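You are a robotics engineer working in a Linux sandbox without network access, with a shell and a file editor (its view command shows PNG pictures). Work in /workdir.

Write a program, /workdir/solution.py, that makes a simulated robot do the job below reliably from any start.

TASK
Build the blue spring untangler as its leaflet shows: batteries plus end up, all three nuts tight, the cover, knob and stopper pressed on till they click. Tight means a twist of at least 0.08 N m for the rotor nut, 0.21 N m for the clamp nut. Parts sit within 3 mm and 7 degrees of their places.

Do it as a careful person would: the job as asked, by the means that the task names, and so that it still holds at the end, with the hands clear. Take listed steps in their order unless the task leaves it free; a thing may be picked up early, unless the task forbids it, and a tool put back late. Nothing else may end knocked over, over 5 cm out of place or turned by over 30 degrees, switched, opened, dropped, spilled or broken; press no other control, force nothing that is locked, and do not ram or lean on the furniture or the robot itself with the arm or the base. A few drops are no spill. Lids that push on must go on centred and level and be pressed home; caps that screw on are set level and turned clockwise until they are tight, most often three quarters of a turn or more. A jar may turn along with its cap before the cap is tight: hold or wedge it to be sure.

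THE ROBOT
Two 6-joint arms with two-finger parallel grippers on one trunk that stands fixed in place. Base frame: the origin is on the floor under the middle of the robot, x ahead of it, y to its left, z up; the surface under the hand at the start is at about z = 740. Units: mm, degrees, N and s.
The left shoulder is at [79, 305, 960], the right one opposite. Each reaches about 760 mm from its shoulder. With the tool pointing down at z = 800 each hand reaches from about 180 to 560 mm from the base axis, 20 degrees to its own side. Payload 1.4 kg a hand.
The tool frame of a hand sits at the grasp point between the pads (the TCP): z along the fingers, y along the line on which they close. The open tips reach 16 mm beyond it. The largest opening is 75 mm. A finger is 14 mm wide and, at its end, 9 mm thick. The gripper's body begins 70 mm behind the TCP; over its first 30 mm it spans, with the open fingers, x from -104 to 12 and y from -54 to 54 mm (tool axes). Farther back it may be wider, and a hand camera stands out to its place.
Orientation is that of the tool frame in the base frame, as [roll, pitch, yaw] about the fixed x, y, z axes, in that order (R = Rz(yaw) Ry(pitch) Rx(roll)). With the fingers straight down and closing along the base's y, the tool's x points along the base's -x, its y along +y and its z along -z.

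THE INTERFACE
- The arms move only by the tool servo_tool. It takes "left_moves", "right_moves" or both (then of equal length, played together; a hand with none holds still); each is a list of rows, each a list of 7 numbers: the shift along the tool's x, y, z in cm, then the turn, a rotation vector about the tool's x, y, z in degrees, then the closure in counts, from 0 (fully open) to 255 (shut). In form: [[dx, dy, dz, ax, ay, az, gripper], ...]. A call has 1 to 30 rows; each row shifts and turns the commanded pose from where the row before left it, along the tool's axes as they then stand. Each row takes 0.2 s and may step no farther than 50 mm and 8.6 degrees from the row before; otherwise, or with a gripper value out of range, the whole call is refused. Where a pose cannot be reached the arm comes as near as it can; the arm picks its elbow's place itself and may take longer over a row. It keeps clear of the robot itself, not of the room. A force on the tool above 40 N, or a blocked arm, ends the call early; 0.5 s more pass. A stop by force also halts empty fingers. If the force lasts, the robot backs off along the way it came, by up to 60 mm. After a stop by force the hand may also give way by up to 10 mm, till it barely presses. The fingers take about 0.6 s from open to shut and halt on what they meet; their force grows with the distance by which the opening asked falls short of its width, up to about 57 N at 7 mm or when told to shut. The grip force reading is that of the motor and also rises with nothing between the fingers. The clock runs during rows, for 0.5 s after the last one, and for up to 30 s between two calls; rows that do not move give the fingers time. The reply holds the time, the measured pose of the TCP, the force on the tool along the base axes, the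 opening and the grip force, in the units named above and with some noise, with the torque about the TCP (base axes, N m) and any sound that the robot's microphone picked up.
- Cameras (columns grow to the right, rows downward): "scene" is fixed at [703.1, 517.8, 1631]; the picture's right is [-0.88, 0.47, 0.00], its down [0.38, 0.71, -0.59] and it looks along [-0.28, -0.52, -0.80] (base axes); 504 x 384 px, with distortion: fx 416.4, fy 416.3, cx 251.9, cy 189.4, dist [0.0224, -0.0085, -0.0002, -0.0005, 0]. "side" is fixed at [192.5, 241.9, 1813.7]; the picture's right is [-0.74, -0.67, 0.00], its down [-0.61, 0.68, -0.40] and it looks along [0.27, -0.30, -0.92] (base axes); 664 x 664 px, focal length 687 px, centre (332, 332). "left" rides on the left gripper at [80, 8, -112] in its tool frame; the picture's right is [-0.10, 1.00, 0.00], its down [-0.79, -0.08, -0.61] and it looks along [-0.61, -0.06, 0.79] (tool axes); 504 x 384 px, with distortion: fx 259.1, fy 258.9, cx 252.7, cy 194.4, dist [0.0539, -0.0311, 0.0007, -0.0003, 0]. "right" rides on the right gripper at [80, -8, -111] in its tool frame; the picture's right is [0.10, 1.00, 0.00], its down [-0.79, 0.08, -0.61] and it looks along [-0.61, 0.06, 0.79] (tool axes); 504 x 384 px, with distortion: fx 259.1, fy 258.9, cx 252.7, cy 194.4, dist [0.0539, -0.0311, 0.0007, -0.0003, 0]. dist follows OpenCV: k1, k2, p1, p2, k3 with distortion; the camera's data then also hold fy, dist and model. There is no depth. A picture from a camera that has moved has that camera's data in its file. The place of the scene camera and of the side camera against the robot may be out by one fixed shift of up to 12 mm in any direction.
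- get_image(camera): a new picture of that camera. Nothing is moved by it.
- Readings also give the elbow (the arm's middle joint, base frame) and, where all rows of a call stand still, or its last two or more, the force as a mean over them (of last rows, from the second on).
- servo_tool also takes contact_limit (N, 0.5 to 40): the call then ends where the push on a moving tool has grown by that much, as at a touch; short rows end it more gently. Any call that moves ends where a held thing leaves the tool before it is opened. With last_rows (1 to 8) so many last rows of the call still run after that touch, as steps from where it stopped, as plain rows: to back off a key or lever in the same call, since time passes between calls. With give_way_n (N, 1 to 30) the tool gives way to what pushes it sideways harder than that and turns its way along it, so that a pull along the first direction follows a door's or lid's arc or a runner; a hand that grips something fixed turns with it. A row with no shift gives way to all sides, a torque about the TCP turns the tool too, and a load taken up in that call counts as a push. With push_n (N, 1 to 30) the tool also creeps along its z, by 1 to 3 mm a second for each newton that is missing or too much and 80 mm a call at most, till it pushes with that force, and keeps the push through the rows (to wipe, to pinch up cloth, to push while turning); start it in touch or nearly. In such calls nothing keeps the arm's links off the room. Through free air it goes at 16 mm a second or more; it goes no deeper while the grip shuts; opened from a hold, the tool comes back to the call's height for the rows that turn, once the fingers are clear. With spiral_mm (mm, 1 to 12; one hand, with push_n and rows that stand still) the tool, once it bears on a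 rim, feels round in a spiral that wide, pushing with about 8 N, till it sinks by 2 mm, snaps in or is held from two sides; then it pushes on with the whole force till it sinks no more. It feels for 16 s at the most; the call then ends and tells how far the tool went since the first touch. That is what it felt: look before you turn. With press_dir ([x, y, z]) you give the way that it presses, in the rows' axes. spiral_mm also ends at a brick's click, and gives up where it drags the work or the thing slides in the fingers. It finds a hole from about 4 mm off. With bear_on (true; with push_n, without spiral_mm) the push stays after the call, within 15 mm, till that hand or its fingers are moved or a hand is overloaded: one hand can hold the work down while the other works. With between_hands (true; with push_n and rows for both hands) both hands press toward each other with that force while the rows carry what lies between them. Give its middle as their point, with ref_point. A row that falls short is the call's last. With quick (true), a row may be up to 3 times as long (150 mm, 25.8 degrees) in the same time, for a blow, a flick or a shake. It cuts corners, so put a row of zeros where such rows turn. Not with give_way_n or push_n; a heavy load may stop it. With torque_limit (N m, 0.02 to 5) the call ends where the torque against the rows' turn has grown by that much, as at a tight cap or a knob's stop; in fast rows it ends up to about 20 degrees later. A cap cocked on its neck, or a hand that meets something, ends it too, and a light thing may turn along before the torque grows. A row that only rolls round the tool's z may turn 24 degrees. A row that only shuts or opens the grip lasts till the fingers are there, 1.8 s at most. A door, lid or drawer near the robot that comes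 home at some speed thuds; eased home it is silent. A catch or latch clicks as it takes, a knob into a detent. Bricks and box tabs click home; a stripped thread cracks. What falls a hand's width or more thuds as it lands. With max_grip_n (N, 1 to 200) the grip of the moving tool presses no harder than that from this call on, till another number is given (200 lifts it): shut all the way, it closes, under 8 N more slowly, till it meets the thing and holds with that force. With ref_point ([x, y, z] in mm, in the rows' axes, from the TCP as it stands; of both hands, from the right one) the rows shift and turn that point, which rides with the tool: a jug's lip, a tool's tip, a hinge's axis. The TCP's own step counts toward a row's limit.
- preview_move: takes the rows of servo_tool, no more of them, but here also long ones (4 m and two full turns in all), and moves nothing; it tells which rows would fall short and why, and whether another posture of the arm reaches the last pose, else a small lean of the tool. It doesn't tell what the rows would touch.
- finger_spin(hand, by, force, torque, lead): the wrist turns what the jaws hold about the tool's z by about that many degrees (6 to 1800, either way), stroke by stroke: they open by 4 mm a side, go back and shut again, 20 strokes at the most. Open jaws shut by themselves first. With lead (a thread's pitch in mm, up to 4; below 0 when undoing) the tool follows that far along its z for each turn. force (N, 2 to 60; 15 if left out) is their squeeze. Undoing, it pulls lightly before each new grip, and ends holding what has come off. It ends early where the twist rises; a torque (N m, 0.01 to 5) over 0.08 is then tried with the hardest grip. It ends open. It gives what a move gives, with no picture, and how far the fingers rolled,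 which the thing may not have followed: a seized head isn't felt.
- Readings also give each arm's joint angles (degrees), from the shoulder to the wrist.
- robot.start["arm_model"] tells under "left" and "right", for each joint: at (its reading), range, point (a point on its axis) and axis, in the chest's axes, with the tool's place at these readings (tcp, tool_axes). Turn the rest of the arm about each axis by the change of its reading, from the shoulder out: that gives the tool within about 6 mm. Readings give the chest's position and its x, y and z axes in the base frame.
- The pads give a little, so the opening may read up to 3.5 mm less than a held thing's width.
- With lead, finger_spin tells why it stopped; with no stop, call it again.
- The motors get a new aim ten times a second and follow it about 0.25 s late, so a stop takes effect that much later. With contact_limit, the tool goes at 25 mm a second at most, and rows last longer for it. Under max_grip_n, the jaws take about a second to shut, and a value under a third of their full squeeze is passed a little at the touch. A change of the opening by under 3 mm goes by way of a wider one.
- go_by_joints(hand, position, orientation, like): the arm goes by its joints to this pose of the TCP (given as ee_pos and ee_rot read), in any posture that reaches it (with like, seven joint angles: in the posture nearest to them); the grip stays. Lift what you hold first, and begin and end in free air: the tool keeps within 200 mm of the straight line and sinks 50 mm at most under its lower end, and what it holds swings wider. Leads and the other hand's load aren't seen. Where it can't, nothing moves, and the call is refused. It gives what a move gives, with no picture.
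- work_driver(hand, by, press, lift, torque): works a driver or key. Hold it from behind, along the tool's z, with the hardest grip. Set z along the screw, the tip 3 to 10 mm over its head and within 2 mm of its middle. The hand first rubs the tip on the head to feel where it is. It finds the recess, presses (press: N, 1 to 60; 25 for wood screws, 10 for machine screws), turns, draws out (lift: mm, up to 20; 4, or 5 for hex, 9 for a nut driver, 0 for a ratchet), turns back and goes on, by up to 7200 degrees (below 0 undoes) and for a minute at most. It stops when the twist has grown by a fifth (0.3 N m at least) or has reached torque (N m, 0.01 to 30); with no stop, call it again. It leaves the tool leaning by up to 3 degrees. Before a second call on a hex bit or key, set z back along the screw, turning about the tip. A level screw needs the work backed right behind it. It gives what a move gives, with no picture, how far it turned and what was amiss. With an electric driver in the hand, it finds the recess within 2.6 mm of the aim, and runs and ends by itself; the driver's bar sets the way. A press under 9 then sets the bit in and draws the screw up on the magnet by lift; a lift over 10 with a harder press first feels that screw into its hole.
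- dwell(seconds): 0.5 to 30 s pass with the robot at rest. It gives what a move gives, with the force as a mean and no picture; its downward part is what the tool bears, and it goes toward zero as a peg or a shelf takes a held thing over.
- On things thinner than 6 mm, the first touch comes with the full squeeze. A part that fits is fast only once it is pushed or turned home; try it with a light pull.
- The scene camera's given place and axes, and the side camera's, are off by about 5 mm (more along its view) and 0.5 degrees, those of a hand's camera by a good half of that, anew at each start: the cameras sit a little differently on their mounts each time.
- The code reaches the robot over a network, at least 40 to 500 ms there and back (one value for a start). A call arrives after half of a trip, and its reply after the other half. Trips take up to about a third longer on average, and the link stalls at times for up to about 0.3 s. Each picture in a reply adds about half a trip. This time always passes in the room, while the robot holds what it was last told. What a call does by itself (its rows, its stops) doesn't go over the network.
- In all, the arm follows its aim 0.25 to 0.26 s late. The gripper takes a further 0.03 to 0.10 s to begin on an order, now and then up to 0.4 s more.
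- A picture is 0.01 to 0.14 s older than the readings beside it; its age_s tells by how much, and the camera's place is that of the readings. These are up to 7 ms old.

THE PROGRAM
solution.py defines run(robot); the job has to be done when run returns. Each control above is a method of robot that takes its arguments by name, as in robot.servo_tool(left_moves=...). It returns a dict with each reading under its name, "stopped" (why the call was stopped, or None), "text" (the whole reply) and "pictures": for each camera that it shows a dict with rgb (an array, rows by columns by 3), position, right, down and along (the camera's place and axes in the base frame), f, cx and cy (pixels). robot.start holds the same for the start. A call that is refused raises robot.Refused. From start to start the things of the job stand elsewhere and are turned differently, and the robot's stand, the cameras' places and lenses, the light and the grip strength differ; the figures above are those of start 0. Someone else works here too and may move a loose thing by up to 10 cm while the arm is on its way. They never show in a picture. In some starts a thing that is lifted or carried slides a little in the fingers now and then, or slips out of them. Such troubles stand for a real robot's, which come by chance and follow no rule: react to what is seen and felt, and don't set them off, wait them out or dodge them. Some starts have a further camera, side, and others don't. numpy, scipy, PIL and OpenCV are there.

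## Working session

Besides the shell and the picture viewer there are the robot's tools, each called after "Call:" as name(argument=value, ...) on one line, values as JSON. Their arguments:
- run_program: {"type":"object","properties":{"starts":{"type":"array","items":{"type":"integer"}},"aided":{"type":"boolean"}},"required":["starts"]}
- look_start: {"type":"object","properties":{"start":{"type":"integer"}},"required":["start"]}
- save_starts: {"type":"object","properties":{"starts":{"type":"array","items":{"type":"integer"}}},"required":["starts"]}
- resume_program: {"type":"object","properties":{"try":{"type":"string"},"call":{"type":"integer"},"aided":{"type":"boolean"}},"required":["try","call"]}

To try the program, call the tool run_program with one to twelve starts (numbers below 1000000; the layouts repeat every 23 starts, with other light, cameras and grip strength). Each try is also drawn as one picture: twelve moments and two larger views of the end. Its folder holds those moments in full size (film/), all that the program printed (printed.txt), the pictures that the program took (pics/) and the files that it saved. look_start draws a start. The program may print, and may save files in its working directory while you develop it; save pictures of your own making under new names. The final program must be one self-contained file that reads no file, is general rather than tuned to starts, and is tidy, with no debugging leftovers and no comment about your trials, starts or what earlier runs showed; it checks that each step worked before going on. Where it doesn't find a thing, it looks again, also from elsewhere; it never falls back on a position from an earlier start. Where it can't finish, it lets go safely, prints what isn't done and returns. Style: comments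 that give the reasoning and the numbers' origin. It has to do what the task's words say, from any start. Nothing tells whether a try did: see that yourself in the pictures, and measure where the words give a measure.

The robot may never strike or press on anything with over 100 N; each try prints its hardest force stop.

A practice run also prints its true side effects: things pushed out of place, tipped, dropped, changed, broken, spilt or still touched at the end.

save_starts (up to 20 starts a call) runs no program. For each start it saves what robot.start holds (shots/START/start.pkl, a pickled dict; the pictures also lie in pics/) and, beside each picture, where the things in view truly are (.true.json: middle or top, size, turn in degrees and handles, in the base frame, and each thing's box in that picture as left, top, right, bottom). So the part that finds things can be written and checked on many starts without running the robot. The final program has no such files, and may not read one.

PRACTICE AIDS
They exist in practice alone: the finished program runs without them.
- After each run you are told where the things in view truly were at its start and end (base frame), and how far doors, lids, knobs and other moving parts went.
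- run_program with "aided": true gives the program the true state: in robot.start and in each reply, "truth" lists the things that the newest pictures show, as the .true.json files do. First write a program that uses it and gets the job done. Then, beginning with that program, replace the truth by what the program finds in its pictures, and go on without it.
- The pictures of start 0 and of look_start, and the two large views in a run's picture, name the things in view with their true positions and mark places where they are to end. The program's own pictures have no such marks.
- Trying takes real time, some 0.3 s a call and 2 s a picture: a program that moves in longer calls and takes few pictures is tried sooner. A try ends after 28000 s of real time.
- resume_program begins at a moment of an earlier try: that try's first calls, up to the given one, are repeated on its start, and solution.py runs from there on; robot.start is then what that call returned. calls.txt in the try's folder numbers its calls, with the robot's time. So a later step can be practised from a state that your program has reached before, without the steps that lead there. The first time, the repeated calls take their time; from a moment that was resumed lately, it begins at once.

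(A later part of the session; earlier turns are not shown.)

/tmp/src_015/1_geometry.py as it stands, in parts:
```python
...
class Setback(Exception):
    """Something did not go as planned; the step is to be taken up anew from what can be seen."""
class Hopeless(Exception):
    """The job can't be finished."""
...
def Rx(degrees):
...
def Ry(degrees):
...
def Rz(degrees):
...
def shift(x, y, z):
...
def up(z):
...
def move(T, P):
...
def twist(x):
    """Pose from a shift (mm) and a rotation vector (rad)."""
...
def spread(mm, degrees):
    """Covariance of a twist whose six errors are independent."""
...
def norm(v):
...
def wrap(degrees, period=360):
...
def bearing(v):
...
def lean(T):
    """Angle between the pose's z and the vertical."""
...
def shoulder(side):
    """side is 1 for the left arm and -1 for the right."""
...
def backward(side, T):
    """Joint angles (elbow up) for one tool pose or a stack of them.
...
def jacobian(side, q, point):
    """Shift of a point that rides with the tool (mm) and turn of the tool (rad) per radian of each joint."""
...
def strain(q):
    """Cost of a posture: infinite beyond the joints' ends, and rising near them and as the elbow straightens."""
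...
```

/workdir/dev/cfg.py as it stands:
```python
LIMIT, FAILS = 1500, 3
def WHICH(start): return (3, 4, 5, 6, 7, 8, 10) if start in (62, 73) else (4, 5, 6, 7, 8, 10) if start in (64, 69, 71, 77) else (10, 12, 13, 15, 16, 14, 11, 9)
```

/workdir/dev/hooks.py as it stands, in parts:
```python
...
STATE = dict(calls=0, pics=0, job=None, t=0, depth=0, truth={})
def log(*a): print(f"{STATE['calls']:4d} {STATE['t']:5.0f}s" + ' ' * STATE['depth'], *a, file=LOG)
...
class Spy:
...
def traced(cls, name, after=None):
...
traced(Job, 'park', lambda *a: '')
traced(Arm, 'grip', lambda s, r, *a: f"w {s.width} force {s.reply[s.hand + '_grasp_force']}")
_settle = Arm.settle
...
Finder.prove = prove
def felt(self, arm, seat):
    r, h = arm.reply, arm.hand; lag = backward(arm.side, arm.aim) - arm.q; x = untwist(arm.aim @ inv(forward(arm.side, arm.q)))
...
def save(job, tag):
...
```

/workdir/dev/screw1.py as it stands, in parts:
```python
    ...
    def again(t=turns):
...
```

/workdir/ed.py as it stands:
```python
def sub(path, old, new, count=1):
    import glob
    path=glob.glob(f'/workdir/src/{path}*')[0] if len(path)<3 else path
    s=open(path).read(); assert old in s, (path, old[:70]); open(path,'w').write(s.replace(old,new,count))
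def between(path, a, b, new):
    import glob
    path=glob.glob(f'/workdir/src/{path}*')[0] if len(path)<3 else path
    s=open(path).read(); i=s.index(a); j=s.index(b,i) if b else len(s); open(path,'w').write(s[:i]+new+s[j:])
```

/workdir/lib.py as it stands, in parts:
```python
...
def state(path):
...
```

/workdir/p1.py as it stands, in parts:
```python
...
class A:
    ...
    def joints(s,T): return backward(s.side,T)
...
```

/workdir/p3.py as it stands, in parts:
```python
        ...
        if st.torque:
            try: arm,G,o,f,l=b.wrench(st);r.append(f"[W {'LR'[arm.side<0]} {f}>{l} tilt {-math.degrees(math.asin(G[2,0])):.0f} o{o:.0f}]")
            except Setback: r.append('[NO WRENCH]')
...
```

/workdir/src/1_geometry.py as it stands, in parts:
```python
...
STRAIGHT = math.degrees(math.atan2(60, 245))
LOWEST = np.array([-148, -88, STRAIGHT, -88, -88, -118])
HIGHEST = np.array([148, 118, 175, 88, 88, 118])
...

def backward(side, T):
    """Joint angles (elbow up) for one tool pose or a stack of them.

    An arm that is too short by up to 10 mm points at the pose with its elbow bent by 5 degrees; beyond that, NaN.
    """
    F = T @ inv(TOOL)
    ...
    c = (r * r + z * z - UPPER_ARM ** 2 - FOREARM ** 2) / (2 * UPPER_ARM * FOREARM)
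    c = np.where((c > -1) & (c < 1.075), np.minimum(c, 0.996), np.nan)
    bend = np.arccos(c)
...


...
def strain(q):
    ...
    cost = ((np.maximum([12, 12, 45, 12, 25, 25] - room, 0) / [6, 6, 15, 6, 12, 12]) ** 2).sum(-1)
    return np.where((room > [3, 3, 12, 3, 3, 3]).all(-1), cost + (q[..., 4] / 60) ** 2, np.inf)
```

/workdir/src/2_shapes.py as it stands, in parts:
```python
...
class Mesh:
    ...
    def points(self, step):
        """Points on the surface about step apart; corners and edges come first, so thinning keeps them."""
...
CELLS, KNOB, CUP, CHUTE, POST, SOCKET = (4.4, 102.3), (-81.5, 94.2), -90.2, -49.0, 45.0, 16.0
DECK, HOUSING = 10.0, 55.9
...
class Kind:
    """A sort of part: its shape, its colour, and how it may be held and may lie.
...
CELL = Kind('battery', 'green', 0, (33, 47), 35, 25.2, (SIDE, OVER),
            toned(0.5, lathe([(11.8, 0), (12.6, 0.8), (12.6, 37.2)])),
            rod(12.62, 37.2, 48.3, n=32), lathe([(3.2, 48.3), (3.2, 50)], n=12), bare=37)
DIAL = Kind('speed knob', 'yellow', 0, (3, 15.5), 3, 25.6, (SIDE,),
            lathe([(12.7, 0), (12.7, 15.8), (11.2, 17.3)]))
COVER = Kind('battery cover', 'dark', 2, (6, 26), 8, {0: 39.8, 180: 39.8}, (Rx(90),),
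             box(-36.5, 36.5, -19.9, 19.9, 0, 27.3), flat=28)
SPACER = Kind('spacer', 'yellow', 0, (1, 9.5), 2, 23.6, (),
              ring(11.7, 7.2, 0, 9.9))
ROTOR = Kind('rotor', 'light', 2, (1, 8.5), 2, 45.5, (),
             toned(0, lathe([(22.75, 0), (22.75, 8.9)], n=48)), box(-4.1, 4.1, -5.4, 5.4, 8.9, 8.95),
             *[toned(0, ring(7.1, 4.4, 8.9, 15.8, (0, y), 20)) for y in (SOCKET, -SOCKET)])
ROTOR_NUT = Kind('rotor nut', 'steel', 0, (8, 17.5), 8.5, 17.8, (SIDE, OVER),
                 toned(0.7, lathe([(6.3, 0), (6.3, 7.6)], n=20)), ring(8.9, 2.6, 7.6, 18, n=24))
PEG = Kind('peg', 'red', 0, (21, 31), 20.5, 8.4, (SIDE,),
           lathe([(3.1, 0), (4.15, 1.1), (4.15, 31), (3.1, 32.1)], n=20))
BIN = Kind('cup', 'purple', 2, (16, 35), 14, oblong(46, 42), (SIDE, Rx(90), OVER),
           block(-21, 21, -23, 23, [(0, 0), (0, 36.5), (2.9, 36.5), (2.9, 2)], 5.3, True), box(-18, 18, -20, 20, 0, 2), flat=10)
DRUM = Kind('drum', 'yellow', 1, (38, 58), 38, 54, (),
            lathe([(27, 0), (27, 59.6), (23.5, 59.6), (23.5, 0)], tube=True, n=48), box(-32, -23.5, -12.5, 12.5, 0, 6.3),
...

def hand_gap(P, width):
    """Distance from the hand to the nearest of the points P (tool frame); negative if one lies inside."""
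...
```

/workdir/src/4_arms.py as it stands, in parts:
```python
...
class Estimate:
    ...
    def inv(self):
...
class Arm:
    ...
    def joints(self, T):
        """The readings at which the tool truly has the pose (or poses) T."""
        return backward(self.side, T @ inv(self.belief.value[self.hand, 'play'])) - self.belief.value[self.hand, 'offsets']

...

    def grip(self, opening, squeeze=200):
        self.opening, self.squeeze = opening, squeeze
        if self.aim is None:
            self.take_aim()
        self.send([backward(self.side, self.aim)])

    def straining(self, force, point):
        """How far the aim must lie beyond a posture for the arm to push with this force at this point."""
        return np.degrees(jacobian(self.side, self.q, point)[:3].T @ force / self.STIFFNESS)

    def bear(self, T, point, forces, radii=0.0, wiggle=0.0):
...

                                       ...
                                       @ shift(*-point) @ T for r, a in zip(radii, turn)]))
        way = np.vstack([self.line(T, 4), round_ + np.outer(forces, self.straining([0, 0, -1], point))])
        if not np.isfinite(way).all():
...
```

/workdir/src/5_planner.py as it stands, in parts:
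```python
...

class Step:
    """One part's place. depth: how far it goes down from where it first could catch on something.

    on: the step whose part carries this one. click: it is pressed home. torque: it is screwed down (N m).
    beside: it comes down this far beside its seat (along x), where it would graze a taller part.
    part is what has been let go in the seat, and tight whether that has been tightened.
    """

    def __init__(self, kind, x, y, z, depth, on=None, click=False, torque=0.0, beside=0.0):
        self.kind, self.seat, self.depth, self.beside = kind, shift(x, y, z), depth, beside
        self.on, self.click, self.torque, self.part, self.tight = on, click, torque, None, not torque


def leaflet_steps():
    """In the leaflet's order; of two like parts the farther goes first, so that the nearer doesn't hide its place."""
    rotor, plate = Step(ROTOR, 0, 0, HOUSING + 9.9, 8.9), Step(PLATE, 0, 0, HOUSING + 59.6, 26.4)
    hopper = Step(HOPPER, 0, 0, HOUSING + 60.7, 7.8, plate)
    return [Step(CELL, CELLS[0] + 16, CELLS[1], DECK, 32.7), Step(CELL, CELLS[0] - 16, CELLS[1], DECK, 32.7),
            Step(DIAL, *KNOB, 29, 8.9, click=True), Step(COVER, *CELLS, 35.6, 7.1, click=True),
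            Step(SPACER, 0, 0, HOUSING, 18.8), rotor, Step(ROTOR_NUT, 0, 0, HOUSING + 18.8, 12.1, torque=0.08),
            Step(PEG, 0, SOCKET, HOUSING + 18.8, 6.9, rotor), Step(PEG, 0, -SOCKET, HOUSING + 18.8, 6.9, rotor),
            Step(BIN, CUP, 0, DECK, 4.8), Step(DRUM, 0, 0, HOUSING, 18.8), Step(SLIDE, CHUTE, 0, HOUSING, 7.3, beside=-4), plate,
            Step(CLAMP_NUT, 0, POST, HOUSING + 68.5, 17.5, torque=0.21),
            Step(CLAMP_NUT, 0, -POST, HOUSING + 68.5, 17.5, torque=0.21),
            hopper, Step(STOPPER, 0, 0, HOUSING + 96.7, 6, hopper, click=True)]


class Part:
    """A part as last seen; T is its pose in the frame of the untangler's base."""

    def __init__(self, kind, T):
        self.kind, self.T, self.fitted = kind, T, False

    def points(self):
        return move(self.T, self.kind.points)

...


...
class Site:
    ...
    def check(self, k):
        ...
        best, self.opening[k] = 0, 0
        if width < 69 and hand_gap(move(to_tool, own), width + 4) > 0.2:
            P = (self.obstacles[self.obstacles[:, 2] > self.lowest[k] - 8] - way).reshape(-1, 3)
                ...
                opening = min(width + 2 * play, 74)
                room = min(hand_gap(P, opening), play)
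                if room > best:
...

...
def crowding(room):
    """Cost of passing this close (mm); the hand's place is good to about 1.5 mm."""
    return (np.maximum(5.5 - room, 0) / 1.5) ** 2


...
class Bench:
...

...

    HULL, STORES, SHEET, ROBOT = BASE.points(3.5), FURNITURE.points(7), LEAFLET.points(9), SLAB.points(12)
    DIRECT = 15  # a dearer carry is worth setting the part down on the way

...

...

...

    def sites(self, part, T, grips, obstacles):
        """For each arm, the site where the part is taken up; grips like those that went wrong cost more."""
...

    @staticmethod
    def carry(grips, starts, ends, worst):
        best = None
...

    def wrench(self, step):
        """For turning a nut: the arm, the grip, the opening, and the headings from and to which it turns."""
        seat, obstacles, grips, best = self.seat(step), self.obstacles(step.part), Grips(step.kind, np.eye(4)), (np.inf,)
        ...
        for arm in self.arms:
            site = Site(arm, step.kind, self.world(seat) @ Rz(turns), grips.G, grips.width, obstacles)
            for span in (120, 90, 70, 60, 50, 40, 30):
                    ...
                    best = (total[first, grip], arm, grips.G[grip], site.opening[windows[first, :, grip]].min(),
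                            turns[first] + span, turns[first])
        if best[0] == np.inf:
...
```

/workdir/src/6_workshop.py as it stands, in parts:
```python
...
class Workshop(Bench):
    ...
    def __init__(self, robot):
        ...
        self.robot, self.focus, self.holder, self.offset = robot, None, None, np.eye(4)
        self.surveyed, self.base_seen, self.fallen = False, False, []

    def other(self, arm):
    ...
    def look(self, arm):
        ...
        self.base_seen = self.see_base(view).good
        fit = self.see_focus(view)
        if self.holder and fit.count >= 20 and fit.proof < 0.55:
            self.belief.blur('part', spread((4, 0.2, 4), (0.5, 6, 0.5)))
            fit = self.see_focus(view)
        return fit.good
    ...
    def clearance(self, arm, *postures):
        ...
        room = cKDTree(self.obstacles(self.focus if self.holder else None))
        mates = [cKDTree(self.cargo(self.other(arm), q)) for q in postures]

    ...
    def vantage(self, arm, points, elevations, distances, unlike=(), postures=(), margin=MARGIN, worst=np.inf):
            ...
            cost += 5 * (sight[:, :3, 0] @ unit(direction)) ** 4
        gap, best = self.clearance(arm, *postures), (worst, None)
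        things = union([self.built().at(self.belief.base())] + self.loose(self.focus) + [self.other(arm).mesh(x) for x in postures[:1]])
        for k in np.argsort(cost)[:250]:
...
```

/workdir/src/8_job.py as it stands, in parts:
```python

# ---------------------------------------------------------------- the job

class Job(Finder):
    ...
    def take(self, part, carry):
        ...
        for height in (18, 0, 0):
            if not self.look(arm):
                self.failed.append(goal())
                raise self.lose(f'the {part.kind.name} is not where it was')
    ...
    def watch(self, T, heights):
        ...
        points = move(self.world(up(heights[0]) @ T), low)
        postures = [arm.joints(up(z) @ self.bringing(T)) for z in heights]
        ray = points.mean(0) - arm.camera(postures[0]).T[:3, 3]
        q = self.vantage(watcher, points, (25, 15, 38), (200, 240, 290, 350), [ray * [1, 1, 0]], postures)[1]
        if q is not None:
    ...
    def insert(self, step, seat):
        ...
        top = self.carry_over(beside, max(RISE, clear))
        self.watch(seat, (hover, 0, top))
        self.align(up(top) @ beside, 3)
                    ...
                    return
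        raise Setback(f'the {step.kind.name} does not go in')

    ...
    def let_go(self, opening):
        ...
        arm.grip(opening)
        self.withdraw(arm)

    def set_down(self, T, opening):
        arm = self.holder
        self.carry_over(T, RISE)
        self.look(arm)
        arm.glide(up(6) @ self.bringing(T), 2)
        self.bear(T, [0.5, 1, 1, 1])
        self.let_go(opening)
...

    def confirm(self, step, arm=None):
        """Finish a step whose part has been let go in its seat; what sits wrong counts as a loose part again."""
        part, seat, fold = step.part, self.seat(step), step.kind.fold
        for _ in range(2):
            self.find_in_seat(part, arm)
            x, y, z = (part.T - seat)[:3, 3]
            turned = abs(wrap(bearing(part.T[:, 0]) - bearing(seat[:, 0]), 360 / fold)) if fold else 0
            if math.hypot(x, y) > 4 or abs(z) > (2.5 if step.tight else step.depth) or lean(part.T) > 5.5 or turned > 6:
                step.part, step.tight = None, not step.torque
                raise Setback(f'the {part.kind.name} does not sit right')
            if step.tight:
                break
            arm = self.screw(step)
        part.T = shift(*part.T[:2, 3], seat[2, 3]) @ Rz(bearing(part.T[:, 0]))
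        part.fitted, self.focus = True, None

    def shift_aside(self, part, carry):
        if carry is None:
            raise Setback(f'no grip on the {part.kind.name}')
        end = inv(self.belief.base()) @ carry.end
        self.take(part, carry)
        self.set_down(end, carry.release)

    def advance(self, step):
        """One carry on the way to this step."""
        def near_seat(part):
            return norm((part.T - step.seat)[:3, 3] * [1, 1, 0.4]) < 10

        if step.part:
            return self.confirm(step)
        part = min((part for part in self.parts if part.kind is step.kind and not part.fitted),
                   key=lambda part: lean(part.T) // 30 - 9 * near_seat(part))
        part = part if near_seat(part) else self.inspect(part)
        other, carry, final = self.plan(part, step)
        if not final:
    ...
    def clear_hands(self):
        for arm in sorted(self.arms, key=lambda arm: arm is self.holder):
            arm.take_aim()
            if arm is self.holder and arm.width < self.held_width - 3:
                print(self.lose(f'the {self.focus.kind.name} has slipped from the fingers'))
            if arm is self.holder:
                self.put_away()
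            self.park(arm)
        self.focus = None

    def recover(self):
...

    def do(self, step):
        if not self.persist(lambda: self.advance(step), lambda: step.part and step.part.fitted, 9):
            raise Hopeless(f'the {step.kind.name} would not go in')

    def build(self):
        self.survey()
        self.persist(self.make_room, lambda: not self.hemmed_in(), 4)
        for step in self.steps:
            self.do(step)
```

```bash
cd /workdir && cat > e.py <<'E'
from ed import *
between('2', "def hand_gap(P, width):", None, '''def hand_gap(P, width, opening):
    """Distance to the nearest of the points P (tool frame) from a hand that opens from width to opening; negative inside."""
    P, least = P[(np.abs(P - [-10, 0, -92]) < [130, 95, 140]).all(1)], 30.0
    P[:, 1] = np.abs(P[:, 1])
    for solid in np.vstack([STAIR + np.array([0, 0, width, opening, 0, 0]) / 2, BODY]):
        gaps = np.maximum(solid[::2] - P, P - solid[1::2])
        gaps = gaps[gaps.max(1) < least]
        least = (norm(np.maximum(gaps, 0)) + np.minimum(gaps.max(1), 0)).min(initial=least)
    return least
''')
sub('5', "hand_gap(move(to_tool, own), width + 4) > 0.2", "hand_gap(move(to_tool, own), width + 4, width + 4) > 0.2")
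sub('5', "room = min(hand_gap(P, opening), play)", "room = min(hand_gap(P, width, opening), play)")
sub('5', "    return (np.maximum(5.5 - room, 0) / 1.5) ** 2", "    return (np.maximum(5.5 - room, 0) / 1.5) ** 2 + 10 * np.maximum(1.8 - room, 0) ** 2")
sub('1', '''def backward(side, T):
    """Joint angles (elbow up) for one tool pose or a stack of them.

    An arm that is too short by up to 10 mm points at the pose with its elbow bent by 5 degrees; beyond that, NaN.
    """''', '''def backward(side, T, least=1):
    """Joint angles (elbow up) for one tool pose or a stack of them.

    An arm that is too short by up to 10 mm points at the pose with its elbow bent by least degrees; beyond that, NaN.
    """''')
sub('1', "np.minimum(c, 0.996)", "np.minimum(c, math.cos(math.radians(least)))")
sub('1', "(room > [3, 3, 12, 3, 3, 3])", "(room > [3, 3, BENT + 2, 3, 3, 3])")
sub('1', "LOWEST = np.array", "BENT = 19  # with the elbow any straighter the arm stays short of its aim, and its friction reads as a large force\nLOWEST = np.array")
sub('4', "return backward(self.side, T @ inv(self.belief.value[self.hand, 'play'])) -", "return backward(self.side, T @ inv(self.belief.value[self.hand, 'play']), BENT) -")
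E
python3 e.py; cat > d5.py <<'E'
from lib import *
j=state(glob.glob(f'runs/016_start88/state_*_end.pkl')[0]);arm=j.holder;w=j.other(arm)
T=j.steps[9].seat@Rz(180);heights=(11,0,80)
low=j.focus.kind.points[j.focus.kind.points[:,2]<20][::5];points=move(j.world(up(11)@T),low)
postures=[arm.joints(up(z)@j.bringing(T)) for z in heights]
target=points.mean(0);print(target,w.q)
az,el,d,roll=(x.ravel() for x in np.meshgrid(bearing(target-shoulder(w.side))+np.arange(-120,121,15),(25,15,38),(200,240,290,350,420),(-45,-20,0,20,45)))
sight=Rz(az)@Ry(el);cams=sight@j.LEVEL@Rz(roll)@Rx(-22);cams[:,:3,3]=target-d[:,None]*sight[:,:3,0]
q=w.joints(cams@inv(w.lens));c=strain(q);print(np.isfinite(c).sum())
gap=j.clearance(w,*postures);g0=j.clearance(w)
ok=np.flatnonzero(np.isfinite(c));G=np.array([(gap(q[k]),g0(q[k])) for k in ok])
for D in (200,240,290,350,420):
    for E in (15,25,38):
        m=(d[ok]==D)&(el[ok]==E);print(D,E,m.sum(),(G[m,1]>30).sum(),(G[m,0]>30).sum(),sorted(set(az[ok][m&(G[:,0]>30)].round().astype(int).tolist())))
E
python3 d5.py
```

```text
[444.3 -52.1 769.1] [ 45.1 -10.  100.2  60.3  -0.4  -0.6]
581Traceback (most recent call last):
  File "/workdir/d5.py", line 10, in <module>
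    gap=j.clearance(w,*postures);g0=j.clearance(w)
  File "<string>", line 127, in clearance
  File "scipy/spatial/_ckdtree.pyx", line 560, in scipy.spatial._ckdtree.cKDTree.__init__
ValueError: data must be finite, check for nan or inf values
```

```bash
cd /workdir && sed -i 's/T=j.steps\[9\].seat@Rz(180)/T=j.steps[9].seat@Rz(bearing(j.placed()[:,0]))/' d5.py && python3 d5.py
```

```text
[445.8 -52.9 769.1] [ 45.1 -10.  100.2  60.3  -0.4  -0.6]
580
200 15 46 19 0 []
200 25 47 31 0 []
200 38 48 38 0 []
240 15 44 16 0 []
240 25 45 29 0 []
240 38 44 40 0 []
290 15 37 16 0 []
290 25 43 25 0 []
290 38 41 41 0 []
350 15 25 13 13 [-102, -87, -72, -57]
350 25 37 17 6 [-102, -87, -72]
350 38 39 39 0 []
420 15 18 7 7 [-87, -72]
420 25 31 25 22 [-102, -87, -72, -57, -42, -27, -12]
420 38 35 35 12 [-102, -87, -72, -57, -42, -27]
```

```bash
cd /workdir && cat > e.py <<'E'
from ed import *
sub('2', "ROTOR_NUT = Kind('rotor nut', 'steel', 0, (8, 17.5), 8.5, 17.8,", "ROTOR_NUT = Kind('rotor nut', 'steel', 0, (8, 17.5), 10, 17.8,")
# arms
sub('4', '''    def grip(self, opening, squeeze=200):
        self.opening, self.squeeze = opening, squeeze
        if self.aim is None:
            self.take_aim()
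        self.send([backward(self.side, self.aim)])

    def straining(self, force, point):
        """How far the aim must lie beyond a posture for the arm to push with this force at this point."""
        return np.degrees(jacobian(self.side, self.q, point)[:3].T @ force / self.STIFFNESS)
''', '''    def grip(self, opening, squeeze=200, then=()):
        """Move the fingers while the arm stands still; then it may go on along a way."""
        self.opening, self.squeeze = opening, squeeze
        if self.aim is None:
            self.take_aim()
        self.send([backward(self.side, self.aim), *then])

    def straining(self, q, point):
        """How far the aim must lie beyond the posture q for each newton of a push down at this point."""
        return -np.degrees(jacobian(self.side, q, point)[2] / self.STIFFNESS)
''')
sub('4', "self.straining([0, 0, -1], point)", "self.straining(self.q, point)")
# planner
between('5', "class Step:", "class Part:", '''class Step:
    """One part's place. depth: how far it goes down from where it first could catch on something.

    on: the step whose part carries this one. click: it is pressed home. pitch and torque: it is screwed down.
    beside: it comes down this far beside its seat (along x), where it would graze a taller part.
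    part is what has been let go in the seat; a nut is then run down, and then made tight.
    """

    def __init__(self, kind, x, y, z, depth, on=None, click=False, pitch=0.0, torque=0.0, beside=0.0):
        self.kind, self.seat, self.depth, self.beside = kind, shift(x, y, z), depth, beside
        self.on, self.click, self.pitch, self.torque = on, click, pitch, torque
        self.part, self.down, self.tight = None, not pitch, not pitch

    def done(self):
        return bool(self.part and self.part.fitted and self.down)

    def has(self, part):
        """Whether the part is in this seat, rightly or not."""
        return part.kind is self.kind and norm((part.T - self.seat)[:3, 3] * [1, 1, 0.4]) < 10


def leaflet_steps():
    """In the leaflet's order; of two like parts the farther goes first, so that the nearer doesn't hide its place."""
    rotor, plate = Step(ROTOR, 0, 0, HOUSING + 9.9, 8.9), Step(PLATE, 0, 0, HOUSING + 59.6, 26.4)
    hopper = Step(HOPPER, 0, 0, HOUSING + 60.7, 7.8, plate)
    return [*[Step(CELL, CELLS[0] + x, CELLS[1], DECK, 32.7) for x in (16, -16)],
            Step(DIAL, *KNOB, 29, 8.9, click=True), Step(COVER, *CELLS, 35.6, 7.1, click=True),
            Step(SPACER, 0, 0, HOUSING, 18.8), rotor, Step(ROTOR_NUT, 0, 0, HOUSING + 18.8, 12.1, pitch=1, torque=0.08),
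            *[Step(PEG, 0, y, HOUSING + 18.8, 6.9, rotor) for y in (SOCKET, -SOCKET)],
            Step(BIN, CUP, 0, DECK, 4.8), Step(DRUM, 0, 0, HOUSING, 18.8), Step(SLIDE, CHUTE, 0, HOUSING, 7.3, beside=-4), plate,
            *[Step(CLAMP_NUT, 0, y, HOUSING + 68.5, 17.5, pitch=1.25, torque=0.21) for y in (POST, -POST)],
            hopper, Step(STOPPER, 0, 0, HOUSING + 96.7, 6, hopper, click=True)]


''')
sub('5', "DIRECT = 15 ", "DIRECT = 9 ")
between('5', "    def sites(self, part, T, grips, obstacles):", "    @staticmethod\n    def carry", '''    def wary(self, sites):
        """Tool poses like those at which something went wrong cost more."""
        for site in sites:
            for tool in self.failed:
                site.cost += 6 * np.exp(-norm((site.tools - tool)[:, :3].reshape(-1, 12) * ([3, 3, 3, 0.05] * 3)))
        return sites

    def sites(self, part, T, grips, obstacles):
        """For each arm, the site where the part is taken up."""
        return self.wary([Site(arm, part.kind, self.world(T), grips.reach, grips.span, obstacles) for arm in self.arms])

    def ends(self, kind, T, grips, obstacles, turns):
        keys = (turns[:, None] * 100 + grips.key) % 36000
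        return self.wary([Site(arm, kind, self.world(T) @ Rz(turns), grips.G, grips.width, obstacles, keys) for arm in self.arms])

''')
sub('5', "    def wrench(self, step):\n        \"\"\"For turning a nut: the arm, the grip, the opening, and the headings from and to which it turns.\"\"\"",
 "    def swing(self, step):\n        \"\"\"For turning a nut: the arm, the grip, the opening, and the headings of a stroke, clockwise.\"\"\"")
sub('5', "            site = Site(arm, step.kind, self.world(seat) @ Rz(turns), grips.G, grips.width, obstacles)", "            site, = self.wary([Site(arm, step.kind, self.world(seat) @ Rz(turns), grips.G, grips.width, obstacles)])")
sub('5', "                            turns[first] + span, turns[first])", "                            turns[first] + np.linspace(span, 0, 1 + math.ceil(span / 6)))")
# workshop
sub('6', "        self.surveyed, self.base_seen, self.fallen = False, False, []\n", "        self.surveyed, self.base_seen, self.in_sight, self.fallen = False, False, False, []\n")
sub('6', """            fit = self.see_focus(view)
        return fit.good
""", """            fit = self.see_focus(view)
        self.in_sight = fit.count >= 20
        return fit.good
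""")
sub('6', "mates = [cKDTree(self.cargo(self.other(arm), q)) for q in postures]", "mates = [cKDTree(self.cargo(self.other(arm), q)) for q in postures if np.isfinite(q).all()]")
sub('6', """        gap, best = self.clearance(arm, *postures), (worst, None)
""", """        for x in postures:
            tips = (cameras @ inv(arm.lens))[:, :3, 3]
            cost[cKDTree(self.cargo(self.other(arm), x)).query(tips)[0] < margin + 50] = np.inf
        gap, best = self.clearance(arm, *postures), (worst, None)
""")
# job
sub('8', """            if not self.look(arm):
                self.failed.append(goal())""", """            if not self.look(arm) and self.in_sight:
                self.failed.append(goal())""")
sub('8', """        postures = [arm.joints(up(z) @ self.bringing(T)) for z in heights]
""", """        postures = [arm.joints(up(z) @ self.bringing(T)) for z in heights] + [arm.q]
        postures = [q for q in postures if np.isfinite(q).all()]
""")
sub('8', "(200, 240, 290, 350)", "(260, 310, 360, 420)")
sub('8', "self.watch(seat, (hover, 0, top))", "self.watch(seat, (hover, 0))")
sub('8', "        raise Setback(f'the {step.kind.name} does not go in')", "        self.failed.append(self.bringing(seat))\n        raise Setback(f'the {step.kind.name} does not go in')")
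sub('8', """        self.withdraw(arm)
        self.look(arm)
        G, obstacles""", """        try:
            self.withdraw(arm)
        except Setback:
            if any(step.has(part) for step in self.steps):
                return self.let_go(self.held_width + 8)  # it is stuck fast, and would drag the base along
            raise
        self.look(arm)
        G, obstacles""")
between('8', "    def confirm(self, step, arm=None):", "    def shift_aside", '''    def confirm(self, step, arm=None):
        """See that a part let go in its seat sits right; if not, it counts as a loose part again."""
        part, seat, fold = step.part, self.seat(step), step.kind.fold
        self.find_in_seat(part, arm)
        x, y, z = (part.T - seat)[:3, 3]
        turned = abs(wrap(bearing(part.T[:, 0]) - bearing(seat[:, 0]), 360 / fold)) if fold else 0
        if math.hypot(x, y) > 4 or abs(z) > (step.depth if step.pitch else 2.5) or lean(part.T) > 5.5 or turned > 6:
            step.part = None
            raise Setback(f'the {part.kind.name} does not sit right')
        part.T = shift(*part.T[:2, 3], seat[2, 3] + z * bool(step.pitch)) @ Rz(bearing(part.T[:, 0]))
        part.fitted, self.focus = True, None

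    def screw(self, step):
        """Run a nut down, and tighten it once all of its kind are on: a clamp nut alone would tip the plate."""
        wrench = Wrench(self, step)
        alone = any(other.kind is step.kind and not other.part for other in self.steps)
        wrench.run_down(1.0 if alone else -0.6)
        if not alone:
            wrench.tighten()
        self.withdraw(wrench.arm)
        self.focus = None

''')
between('8', "    def advance(self, step):", "        other, carry, final", '''    def advance(self, step):
        """The next thing to do for this step: a carry, a look at the seat, or the turning of a nut."""
        if step.part:
            return self.screw(step) if step.part.fitted else self.confirm(step)
        part = min((part for part in self.parts if part.kind is step.kind and not part.fitted),
                   key=lambda part: lean(part.T) // 30 - 9 * step.has(part))
        part = part if step.has(part) else self.inspect(part)
''')
sub('8', """            arm.take_aim()
            if arm is self.holder and arm.width < self.held_width - 3:
                print(self.lose(f'the {self.focus.kind.name} has slipped from the fingers'))
            if arm is self.holder:
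                self.put_away()
""", """            arm.take_aim()
            if arm is self.holder and arm.width < self.held_width - 3:
                print(self.lose(f'the {self.focus.kind.name} has slipped from the fingers'))
            if arm is self.holder:
                self.put_away()
            if arm.opening < arm.width - 2:
                arm.grip(arm.width + 6)
""")
between('8', "    def do(self, step):", "    def build(self):", '''    def do(self, step):
        if not self.persist(lambda: self.advance(step), step.done, 12):
            raise Hopeless(f'the {step.kind.name} would not go in')
        like = [other for other in self.steps if other.kind is step.kind]
        for nut in like if step is like[-1] else ():
            if not self.persist(lambda: self.screw(nut), lambda: nut.tight, 4):
                raise Hopeless(f'the {step.kind.name} would not get tight')

''')
sub('8', """# ---------------------------------------------------------------- the job
""", '''# ---------------------------------------------------------------- nuts

class Wrench:
    """A hand at work on a nut: it grips, swings round the nut's axis, opens and swings back.

    So far out, the arm can't hold the hand upright, so the wrist alone can't do it. height is the nut's over its seat.
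    """

    def __init__(self, shop, step):
        self.shop, self.step, self.height = shop, step, step.part.T[2, 3] - step.seat[2, 3]
        self.arm, self.G, self.opening, self.turns = shop.swing(step)
        shop.park(shop.other(self.arm))
        self.arm.opening, self.arm.sag = self.opening, np.zeros(6)
        shop.come_over(self.arm, self.tool(self.turns[0]))
        self.measure()
        self.measure()

    def tool(self, turns):
        return self.shop.world(up(self.height) @ self.step.seat) @ Rz(turns) @ self.G

    def way(self, turns, push=0.0):
        arm, axis = self.arm, self.shop.world(self.step.seat)[:3, 3]
        return np.array([q + arm.sag + push * arm.straining(q, axis) for q in arm.joints(self.tool(turns))])

    def measure(self):
        """See how high the nut is on its thread and whether the base has moved, and make ready for a stroke."""
        shop, arm, part = self.shop, self.arm, self.step.part
        part.T = up(self.height) @ self.step.seat
        shop.attend(part, (0.4, 0.4, 1.5), 0.5)
        shop.belief.blur('base', spread((0.7, 0.7, 0), (0, 0, 0.7)))
        if not shop.look(arm) and shop.in_sight:
            shop.failed.append(self.tool(self.turns[0]))
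            raise Setback(f'the {part.kind.name} is not to be made out on its thread')
        self.height = part.T[2, 3] - self.step.seat[2, 3]
        if arm.miss(arm.joints(self.tool(self.turns[0])), 0.9) > 1.8:
            arm.glide(self.tool(self.turns[0]), 1.5, upright=0.9)

    def grip(self, squeeze, then=()):
        self.arm.grip(0, squeeze, then)
        if abs(self.arm.width + 1 - self.step.kind.widths[0]) > 3.5:
            raise Setback(f'the fingers did not close right on the {self.step.kind.name}')

    def swing_back(self, turns):
        way = self.way(turns[::-1])
        self.arm.grip(self.opening, then=self.arm.shaken([*way, *[way[-1]] * 3], [1.4] * len(way) + [1.3, 1.1, 0]))

    def run_down(self, goal):
        """Down to this height, or till it stops: with 10 N the pads slip at less than the twist that is tight."""
        step, sinks, start = self.step, self.step.pitch * np.ptp(self.turns) / 360, self.height
        while self.height > goal + 0.25:
            before, strokes = self.height, math.ceil(min(self.height - goal, 1.2) / sinks)
            for _ in range(strokes):
                way = self.way(self.turns, 1.5)
                self.grip(10, way[1:] + 0.8 * np.abs(Arm.STICK) * np.tanh(10 * np.diff(way, axis=0)))
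                self.height = max(self.height - sinks, 0)
                self.swing_back(self.turns)
            self.measure()
            if before - self.height < 0.35 * strokes * sinks:
                break
        if self.height > 2.5:
            if start - self.height < 0.5 and self.height > 5:
                step.part.fitted, step.part = False, None
            raise Setback(f'the {step.kind.name} does not run down')
        step.down = True

    def tighten(self):
        """Turn in small steps with the hardest grip, reading the twist at each, with the friction shaken out.

        A push of 8 N keeps the base from turning along; the strokes are short in case it does.
        """
        arm, turns = self.arm, self.turns[0] - np.arange(0, 30.1, 2)
        for _ in range(12):
            twists = []
            self.grip(200)
            for q in self.way(turns, 8):
                arm.send(arm.shaken([q] * 5, (1.5, 1.4, 1.2, 1.05, 0)))
                twists.append(arm.reply[arm.hand + '_ft_torque'][2])
                if self.enough(twists):
                    self.step.tight = True
                    break
            arm.send([arm.q])
            self.swing_back(turns[:len(twists)])
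            self.measure()
            if self.step.tight:
                return
        raise Setback(f'the {self.step.kind.name} does not get tight')

    def enough(self, twists):
        """A free nut reads 0.03 N m, and one reading scatters by 0.04; the mean of the last few must prove the twist."""
        return any(np.mean(twists[-n:]) - 0.03 - 0.14 / math.sqrt(n) > 1.15 * self.step.torque for n in range(2, len(twists) + 1))


# ---------------------------------------------------------------- the job
''')
sub('/workdir/dev/hooks.py', "def felt(self, arm, seat):", '''_enough = Wrench.enough
def enough(self, twists):
    ok = _enough(self, twists)
    if STATE.get('hard'): ok = len(twists) == 16 and ok
    if ok or len(twists) == 16: log('  twists', ok, *twists, 'grip', self.arm.reply[self.arm.hand + '_grasp_force'])
    return ok
Wrench.enough = enough
traced(Wrench, 'measure', lambda s, r: f"height {s.height:.2f} base {bearing(s.shop.room[:, 0]):.1f}")
traced(Wrench, 'run_down'); traced(Wrench, 'tighten')
traced(Job, 'swing', lambda s, r, st: f"{r[0].hand} {r[3][0]}>{r[3][-1]} open {r[2]} tilt {-math.degrees(math.asin(r[1][2, 0])):.0f} cpu {time.process_time():.0f}")
def felt(self, arm, seat):''')
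sub('/workdir/dev/hooks.py', '''traced(Arm, 'grip', lambda s, r, *a: f"w {s.width} force {s.reply[s.hand + '_grasp_force']}")''', '''_grip = Arm.grip
def grip(s, opening, squeeze=200, then=()):
    _grip(s, opening, squeeze, then)
    if not len(then): log(f"grip {opening:.0f} w {s.width} force {s.reply[s.hand + '_grasp_force']}")
Arm.grip = grip''')
E
python3 e.py && cat > dev/run1.py <<'E'

def run(robot):
    robot = Spy(robot); job = Job(robot); STATE['limit'] = LIMIT; fails = []
    start = int(os.getcwd().split('start')[-1].split('_')[0]); STATE['hard'] = start in HARD
    do, recover = job.do, job.recover
    def do2(step):
        k = job.steps.index(step)
        if k not in WHICH(start): return
        del job.do, job.recover; save(job, step.kind.name.replace(' ', '_')); job.do, job.recover = do2, recover2
        log('STEP', k, step.kind.name, f'cpu {time.process_time():.0f}'); do(step)
        if k == 14 and STATE['hard']: step.tight = False; job.screw(step)
    def recover2():
        fails.append(1)
        if len(fails) > FAILS: raise Hopeless('too many')
        recover()
    job.do, job.recover = do2, recover2
    try: job.build(); job.clear_hands(); print('ALL DONE')
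    except Exception as e:
        log(traceback.format_exc()[-900:]); print(repr(e))
    del job.do, job.recover; save(job, 'end')
    import resource
    print('cpu', round(time.process_time()), STATE['calls'], STATE['pics'], 'MB', resource.getrusage(0).ru_maxrss // 1024)
E
sed -i 's/b.wrench(st)/b.swing(st)/; s/arm,G,o,f,l=b.swing(st);/arm,G,o,t=b.swing(st);f,l=t[0],t[-1];/' p3.py; timeout 500 python3 p3.py
```

```text
[ 535.4 -145.5] 34 battery 4@-60/46 5@60/25; battery 4@-20/35 4@-20/35; speed k 2@-40/20 1@70/15; battery 5@-0/55 5@-0/55; spacer 10@-0/58 7@90/20; rotor 10@-0/70 2@80/20; rotor n 6@-20/58 2@-90/-10 [W R 385.0>335.0 tilt 64 o28]; peg 7@-0/61 2@90/40; peg 6@-40/55 2@70/15; cup 2@-0/43 1@-0/30; drum 3@-70/58 1@70/25; chute 4@-0/55 2@-0/43; plate 8@-60/52 5@60/25; clamp n 2@-50/46 1@60/30 [W R 445.0>325.0 tilt 35 o38]; clamp n 4@-50/61 1@40/20 [W R 430.0>310.0 tilt 25 o38]; hopper 3@-40/55 1@30/25; stopper 3@-40/55 1@20/25
[535.4   4.5] 68 battery 4@-50/35 7@-0/64; battery 4@-20/35 5@10/46; speed k 1@30/15 2@40/30; battery 5@-0/55 5@-0/55; spacer 8@-0/40 8@-0/40; rotor 9@-0/70 9@70/75; rotor n 3@-0/35 3@-0/35 [W L 385.0>335.0 tilt 64 o28]; peg 6@20/49 3@80/43; peg 3@-80/43 6@-20/49; cup 1@-0/30 1@-0/30; drum 1@-70/35 2@70/35; chute 2@-0/43 2@-0/43; plate 5@-50/35 5@50/35; clamp n 1@-40/30 2@60/43 [W L 375.0>285.0 tilt 35 o44]; clamp n 2@-50/40 1@50/30 [W R 435.0>345.0 tilt 35 o44]; hopper 1@-30/35 1@30/35; stopper 2@-30/40 2@30/40
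[535.4 254.5] 94 battery 3@60/15 inf@; battery 4@-20/35 inf@; speed k 1@30/15 inf@; battery 4@-0/55 inf@; spacer 7@-90/20 inf@; rotor 2@-80/15 9@70/75; rotor n 1@90/0 9@30/70 [W L 385.0>335.0 tilt 64 o28]; peg 1@-70/15 7@40/75; peg 1@70/15 9@20/75; cup 1@-0/30 inf@; drum 1@-70/15 6@70/75; chute 2@-0/43 inf@; plate 5@-60/20 11@70/80; clamp n 1@-50/20 inf@ [W L 415.0>295.0 tilt 20 o38]; clamp n 1@-60/20 4@50/64 [W L 410.0>290.0 tilt 20 o38]; hopper 1@-30/20 6@50/75; stopper 1@-10/20 6@50/75
[585.4 -95.5] 131 battery 4@-60/46 7@-10/58; battery 4@-20/35 5@-10/46; speed k 2@-20/25 2@40/25; battery 5@-0/55 5@-0/55; spacer 9@-0/58 8@-0/40; rotor 10@-0/70 9@70/75; rotor n 6@-20/58 3@-0/35 [W R 385.0>335.0 tilt 64 o28]; peg 7@-0/61 5@40/61; peg 6@-40/55 6@-20/49; cup 2@-0/40 1@-0/30; drum 4@-70/61 2@70/40; chute 3@-0/49 2@-0/43; plate 9@-60/52 6@40/35; clamp n 3@-40/46 2@40/40 [W R 430.0>340.0 tilt 46 o38]; clamp n 4@-50/61 2@20/35 [W R 430.0>340.0 tilt 43 o38]; hopper 3@-40/55 1@30/35; stopper 3@-40/58 2@20/40
[585.4  54.5] 168 battery 4@-50/35 inf@; battery 4@-20/35 7@20/64; speed k 1@30/15 3@50/46; battery 4@-0/55 inf@; spacer 8@-0/40 9@-0/58; rotor 9@-0/70 9@70/75; rotor n 4@-0/35 5@10/46 [W L 385.0>335.0 tilt 64 o28]; peg 6@20/49 5@40/61; peg 5@-20/49 6@-10/55; cup 1@-0/30 1@-0/30; drum 3@-70/46 3@70/58; chute 2@-0/43 2@-0/43; plate 6@-40/35 7@50/46; clamp n 2@-20/35 3@50/58 [W L 380.0>290.0 tilt 46 o38]; clamp n 2@-50/43 2@50/46 [W L 375.0>285.0 tilt 52 o38]; hopper 2@-30/40 3@30/49; stopper 2@-30/40 3@30/52
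```

```bash
cd /workdir && ls && wc -l src/*.py dev/*.py && cat dev/cfg.py dev/run1.py build.sh
```

```text
basefits.pkl
basefits2.pkl
basefits3.pkl
build.sh
c1.py
closeups.pkl
colours.pkl
d1.py
d2.py
d3.py
d4.py
d5.py
dev
e.py
ed.py
f1.py
f2.py
f3.py
fitbase.py
fitbase2.py
fl.py
g1.py
g2.py
guard_rows.pkl
hand0.py
handfit.pkl
layouts.pkl
lg.sh
lib.py
m1.py
m2.py
m3.py
m4.py
m5.py
p1.py
p2.py
p3.py
partfits.pkl
partfits_old.pkl
parts0.py
pics
pk.py
rp.py
runs
s1.py
s2.py
s3.py
s4.py
s5.py
s6.py
s7.py
s8.py
sh.py
shots
solution.py
src
start0
sv.py
t1.py
t10.py
t11.py
t12.py
t13.py
t14.py
t15.py
t16.py
t17.py
t18.py
t19.py
t2.py
t20.py
t3.py
t4.py
t5.py
t6.py
t7.py
t8.pkl
t8.py
t9.py
v
v1.py
v2.py
v3.py
views006.pkl
   178 src/1_geometry.py
   253 src/2_shapes.py
   201 src/3_vision.py
   232 src/4_arms.py
   405 src/5_planner.py
   303 src/6_workshop.py
   300 src/7_finding.py
   389 src/8_job.py
     3 dev/cfg.py
     1 dev/cfg2.py
    14 dev/dbg.py
    29 dev/ex1.py
    55 dev/ex2.py
    53 dev/ex3.py
    50 dev/ex4.py
    22 dev/ex5.py
   127 dev/hooks.py
    57 dev/kin.py
    23 dev/probe.py
    22 dev/run1.py
    26 dev/run2.py
    59 dev/screw1.py
    20 dev/shape.py
   283 dev/vis.py
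  3105 total

LIMIT, FAILS = 1500, 3
def WHICH(start): return (3, 4, 5, 6, 7, 8, 10) if start in (62, 73) else (4, 5, 6, 7, 8, 10) if start in (64, 69, 71, 77) else (10, 12, 13, 15, 16, 14, 11, 9)

def run(robot):
    robot = Spy(robot); job = Job(robot); STATE['limit'] = LIMIT; fails = []
    start = int(os.getcwd().split('start')[-1].split('_')[0]); STATE['hard'] = start in HARD
    do, recover = job.do, job.recover
    def do2(step):
        k = job.steps.index(step)
        if k not in WHICH(start): return
        del job.do, job.recover; save(job, step.kind.name.replace(' ', '_')); job.do, job.recover = do2, recover2
        log('STEP', k, step.kind.name, f'cpu {time.process_time():.0f}'); do(step)
        if k == 14 and STATE['hard']: step.tight = False; job.screw(step)
    def recover2():
        fails.append(1)
        if len(fails) > FAILS: raise Hopeless('too many')
        recover()
    job.do, job.recover = do2, recover2
    try: job.build(); job.clear_hands(); print('ALL DONE')
    except Exception as e:
        log(traceback.format_exc()[-900:]); print(repr(e))
    del job.do, job.recover; save(job, 'end')
    import resource
    print('cpu', round(time.process_time()), STATE['calls'], STATE['pics'], 'MB', resource.getrusage(0).ru_maxrss // 1024)
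#!/bin/sh
# ./build.sh [dev files...]
cd /workdir; cat src/*.py "$@" > solution.py; python3 -c "import ast;ast.parse(open('solution.py').read())"
```

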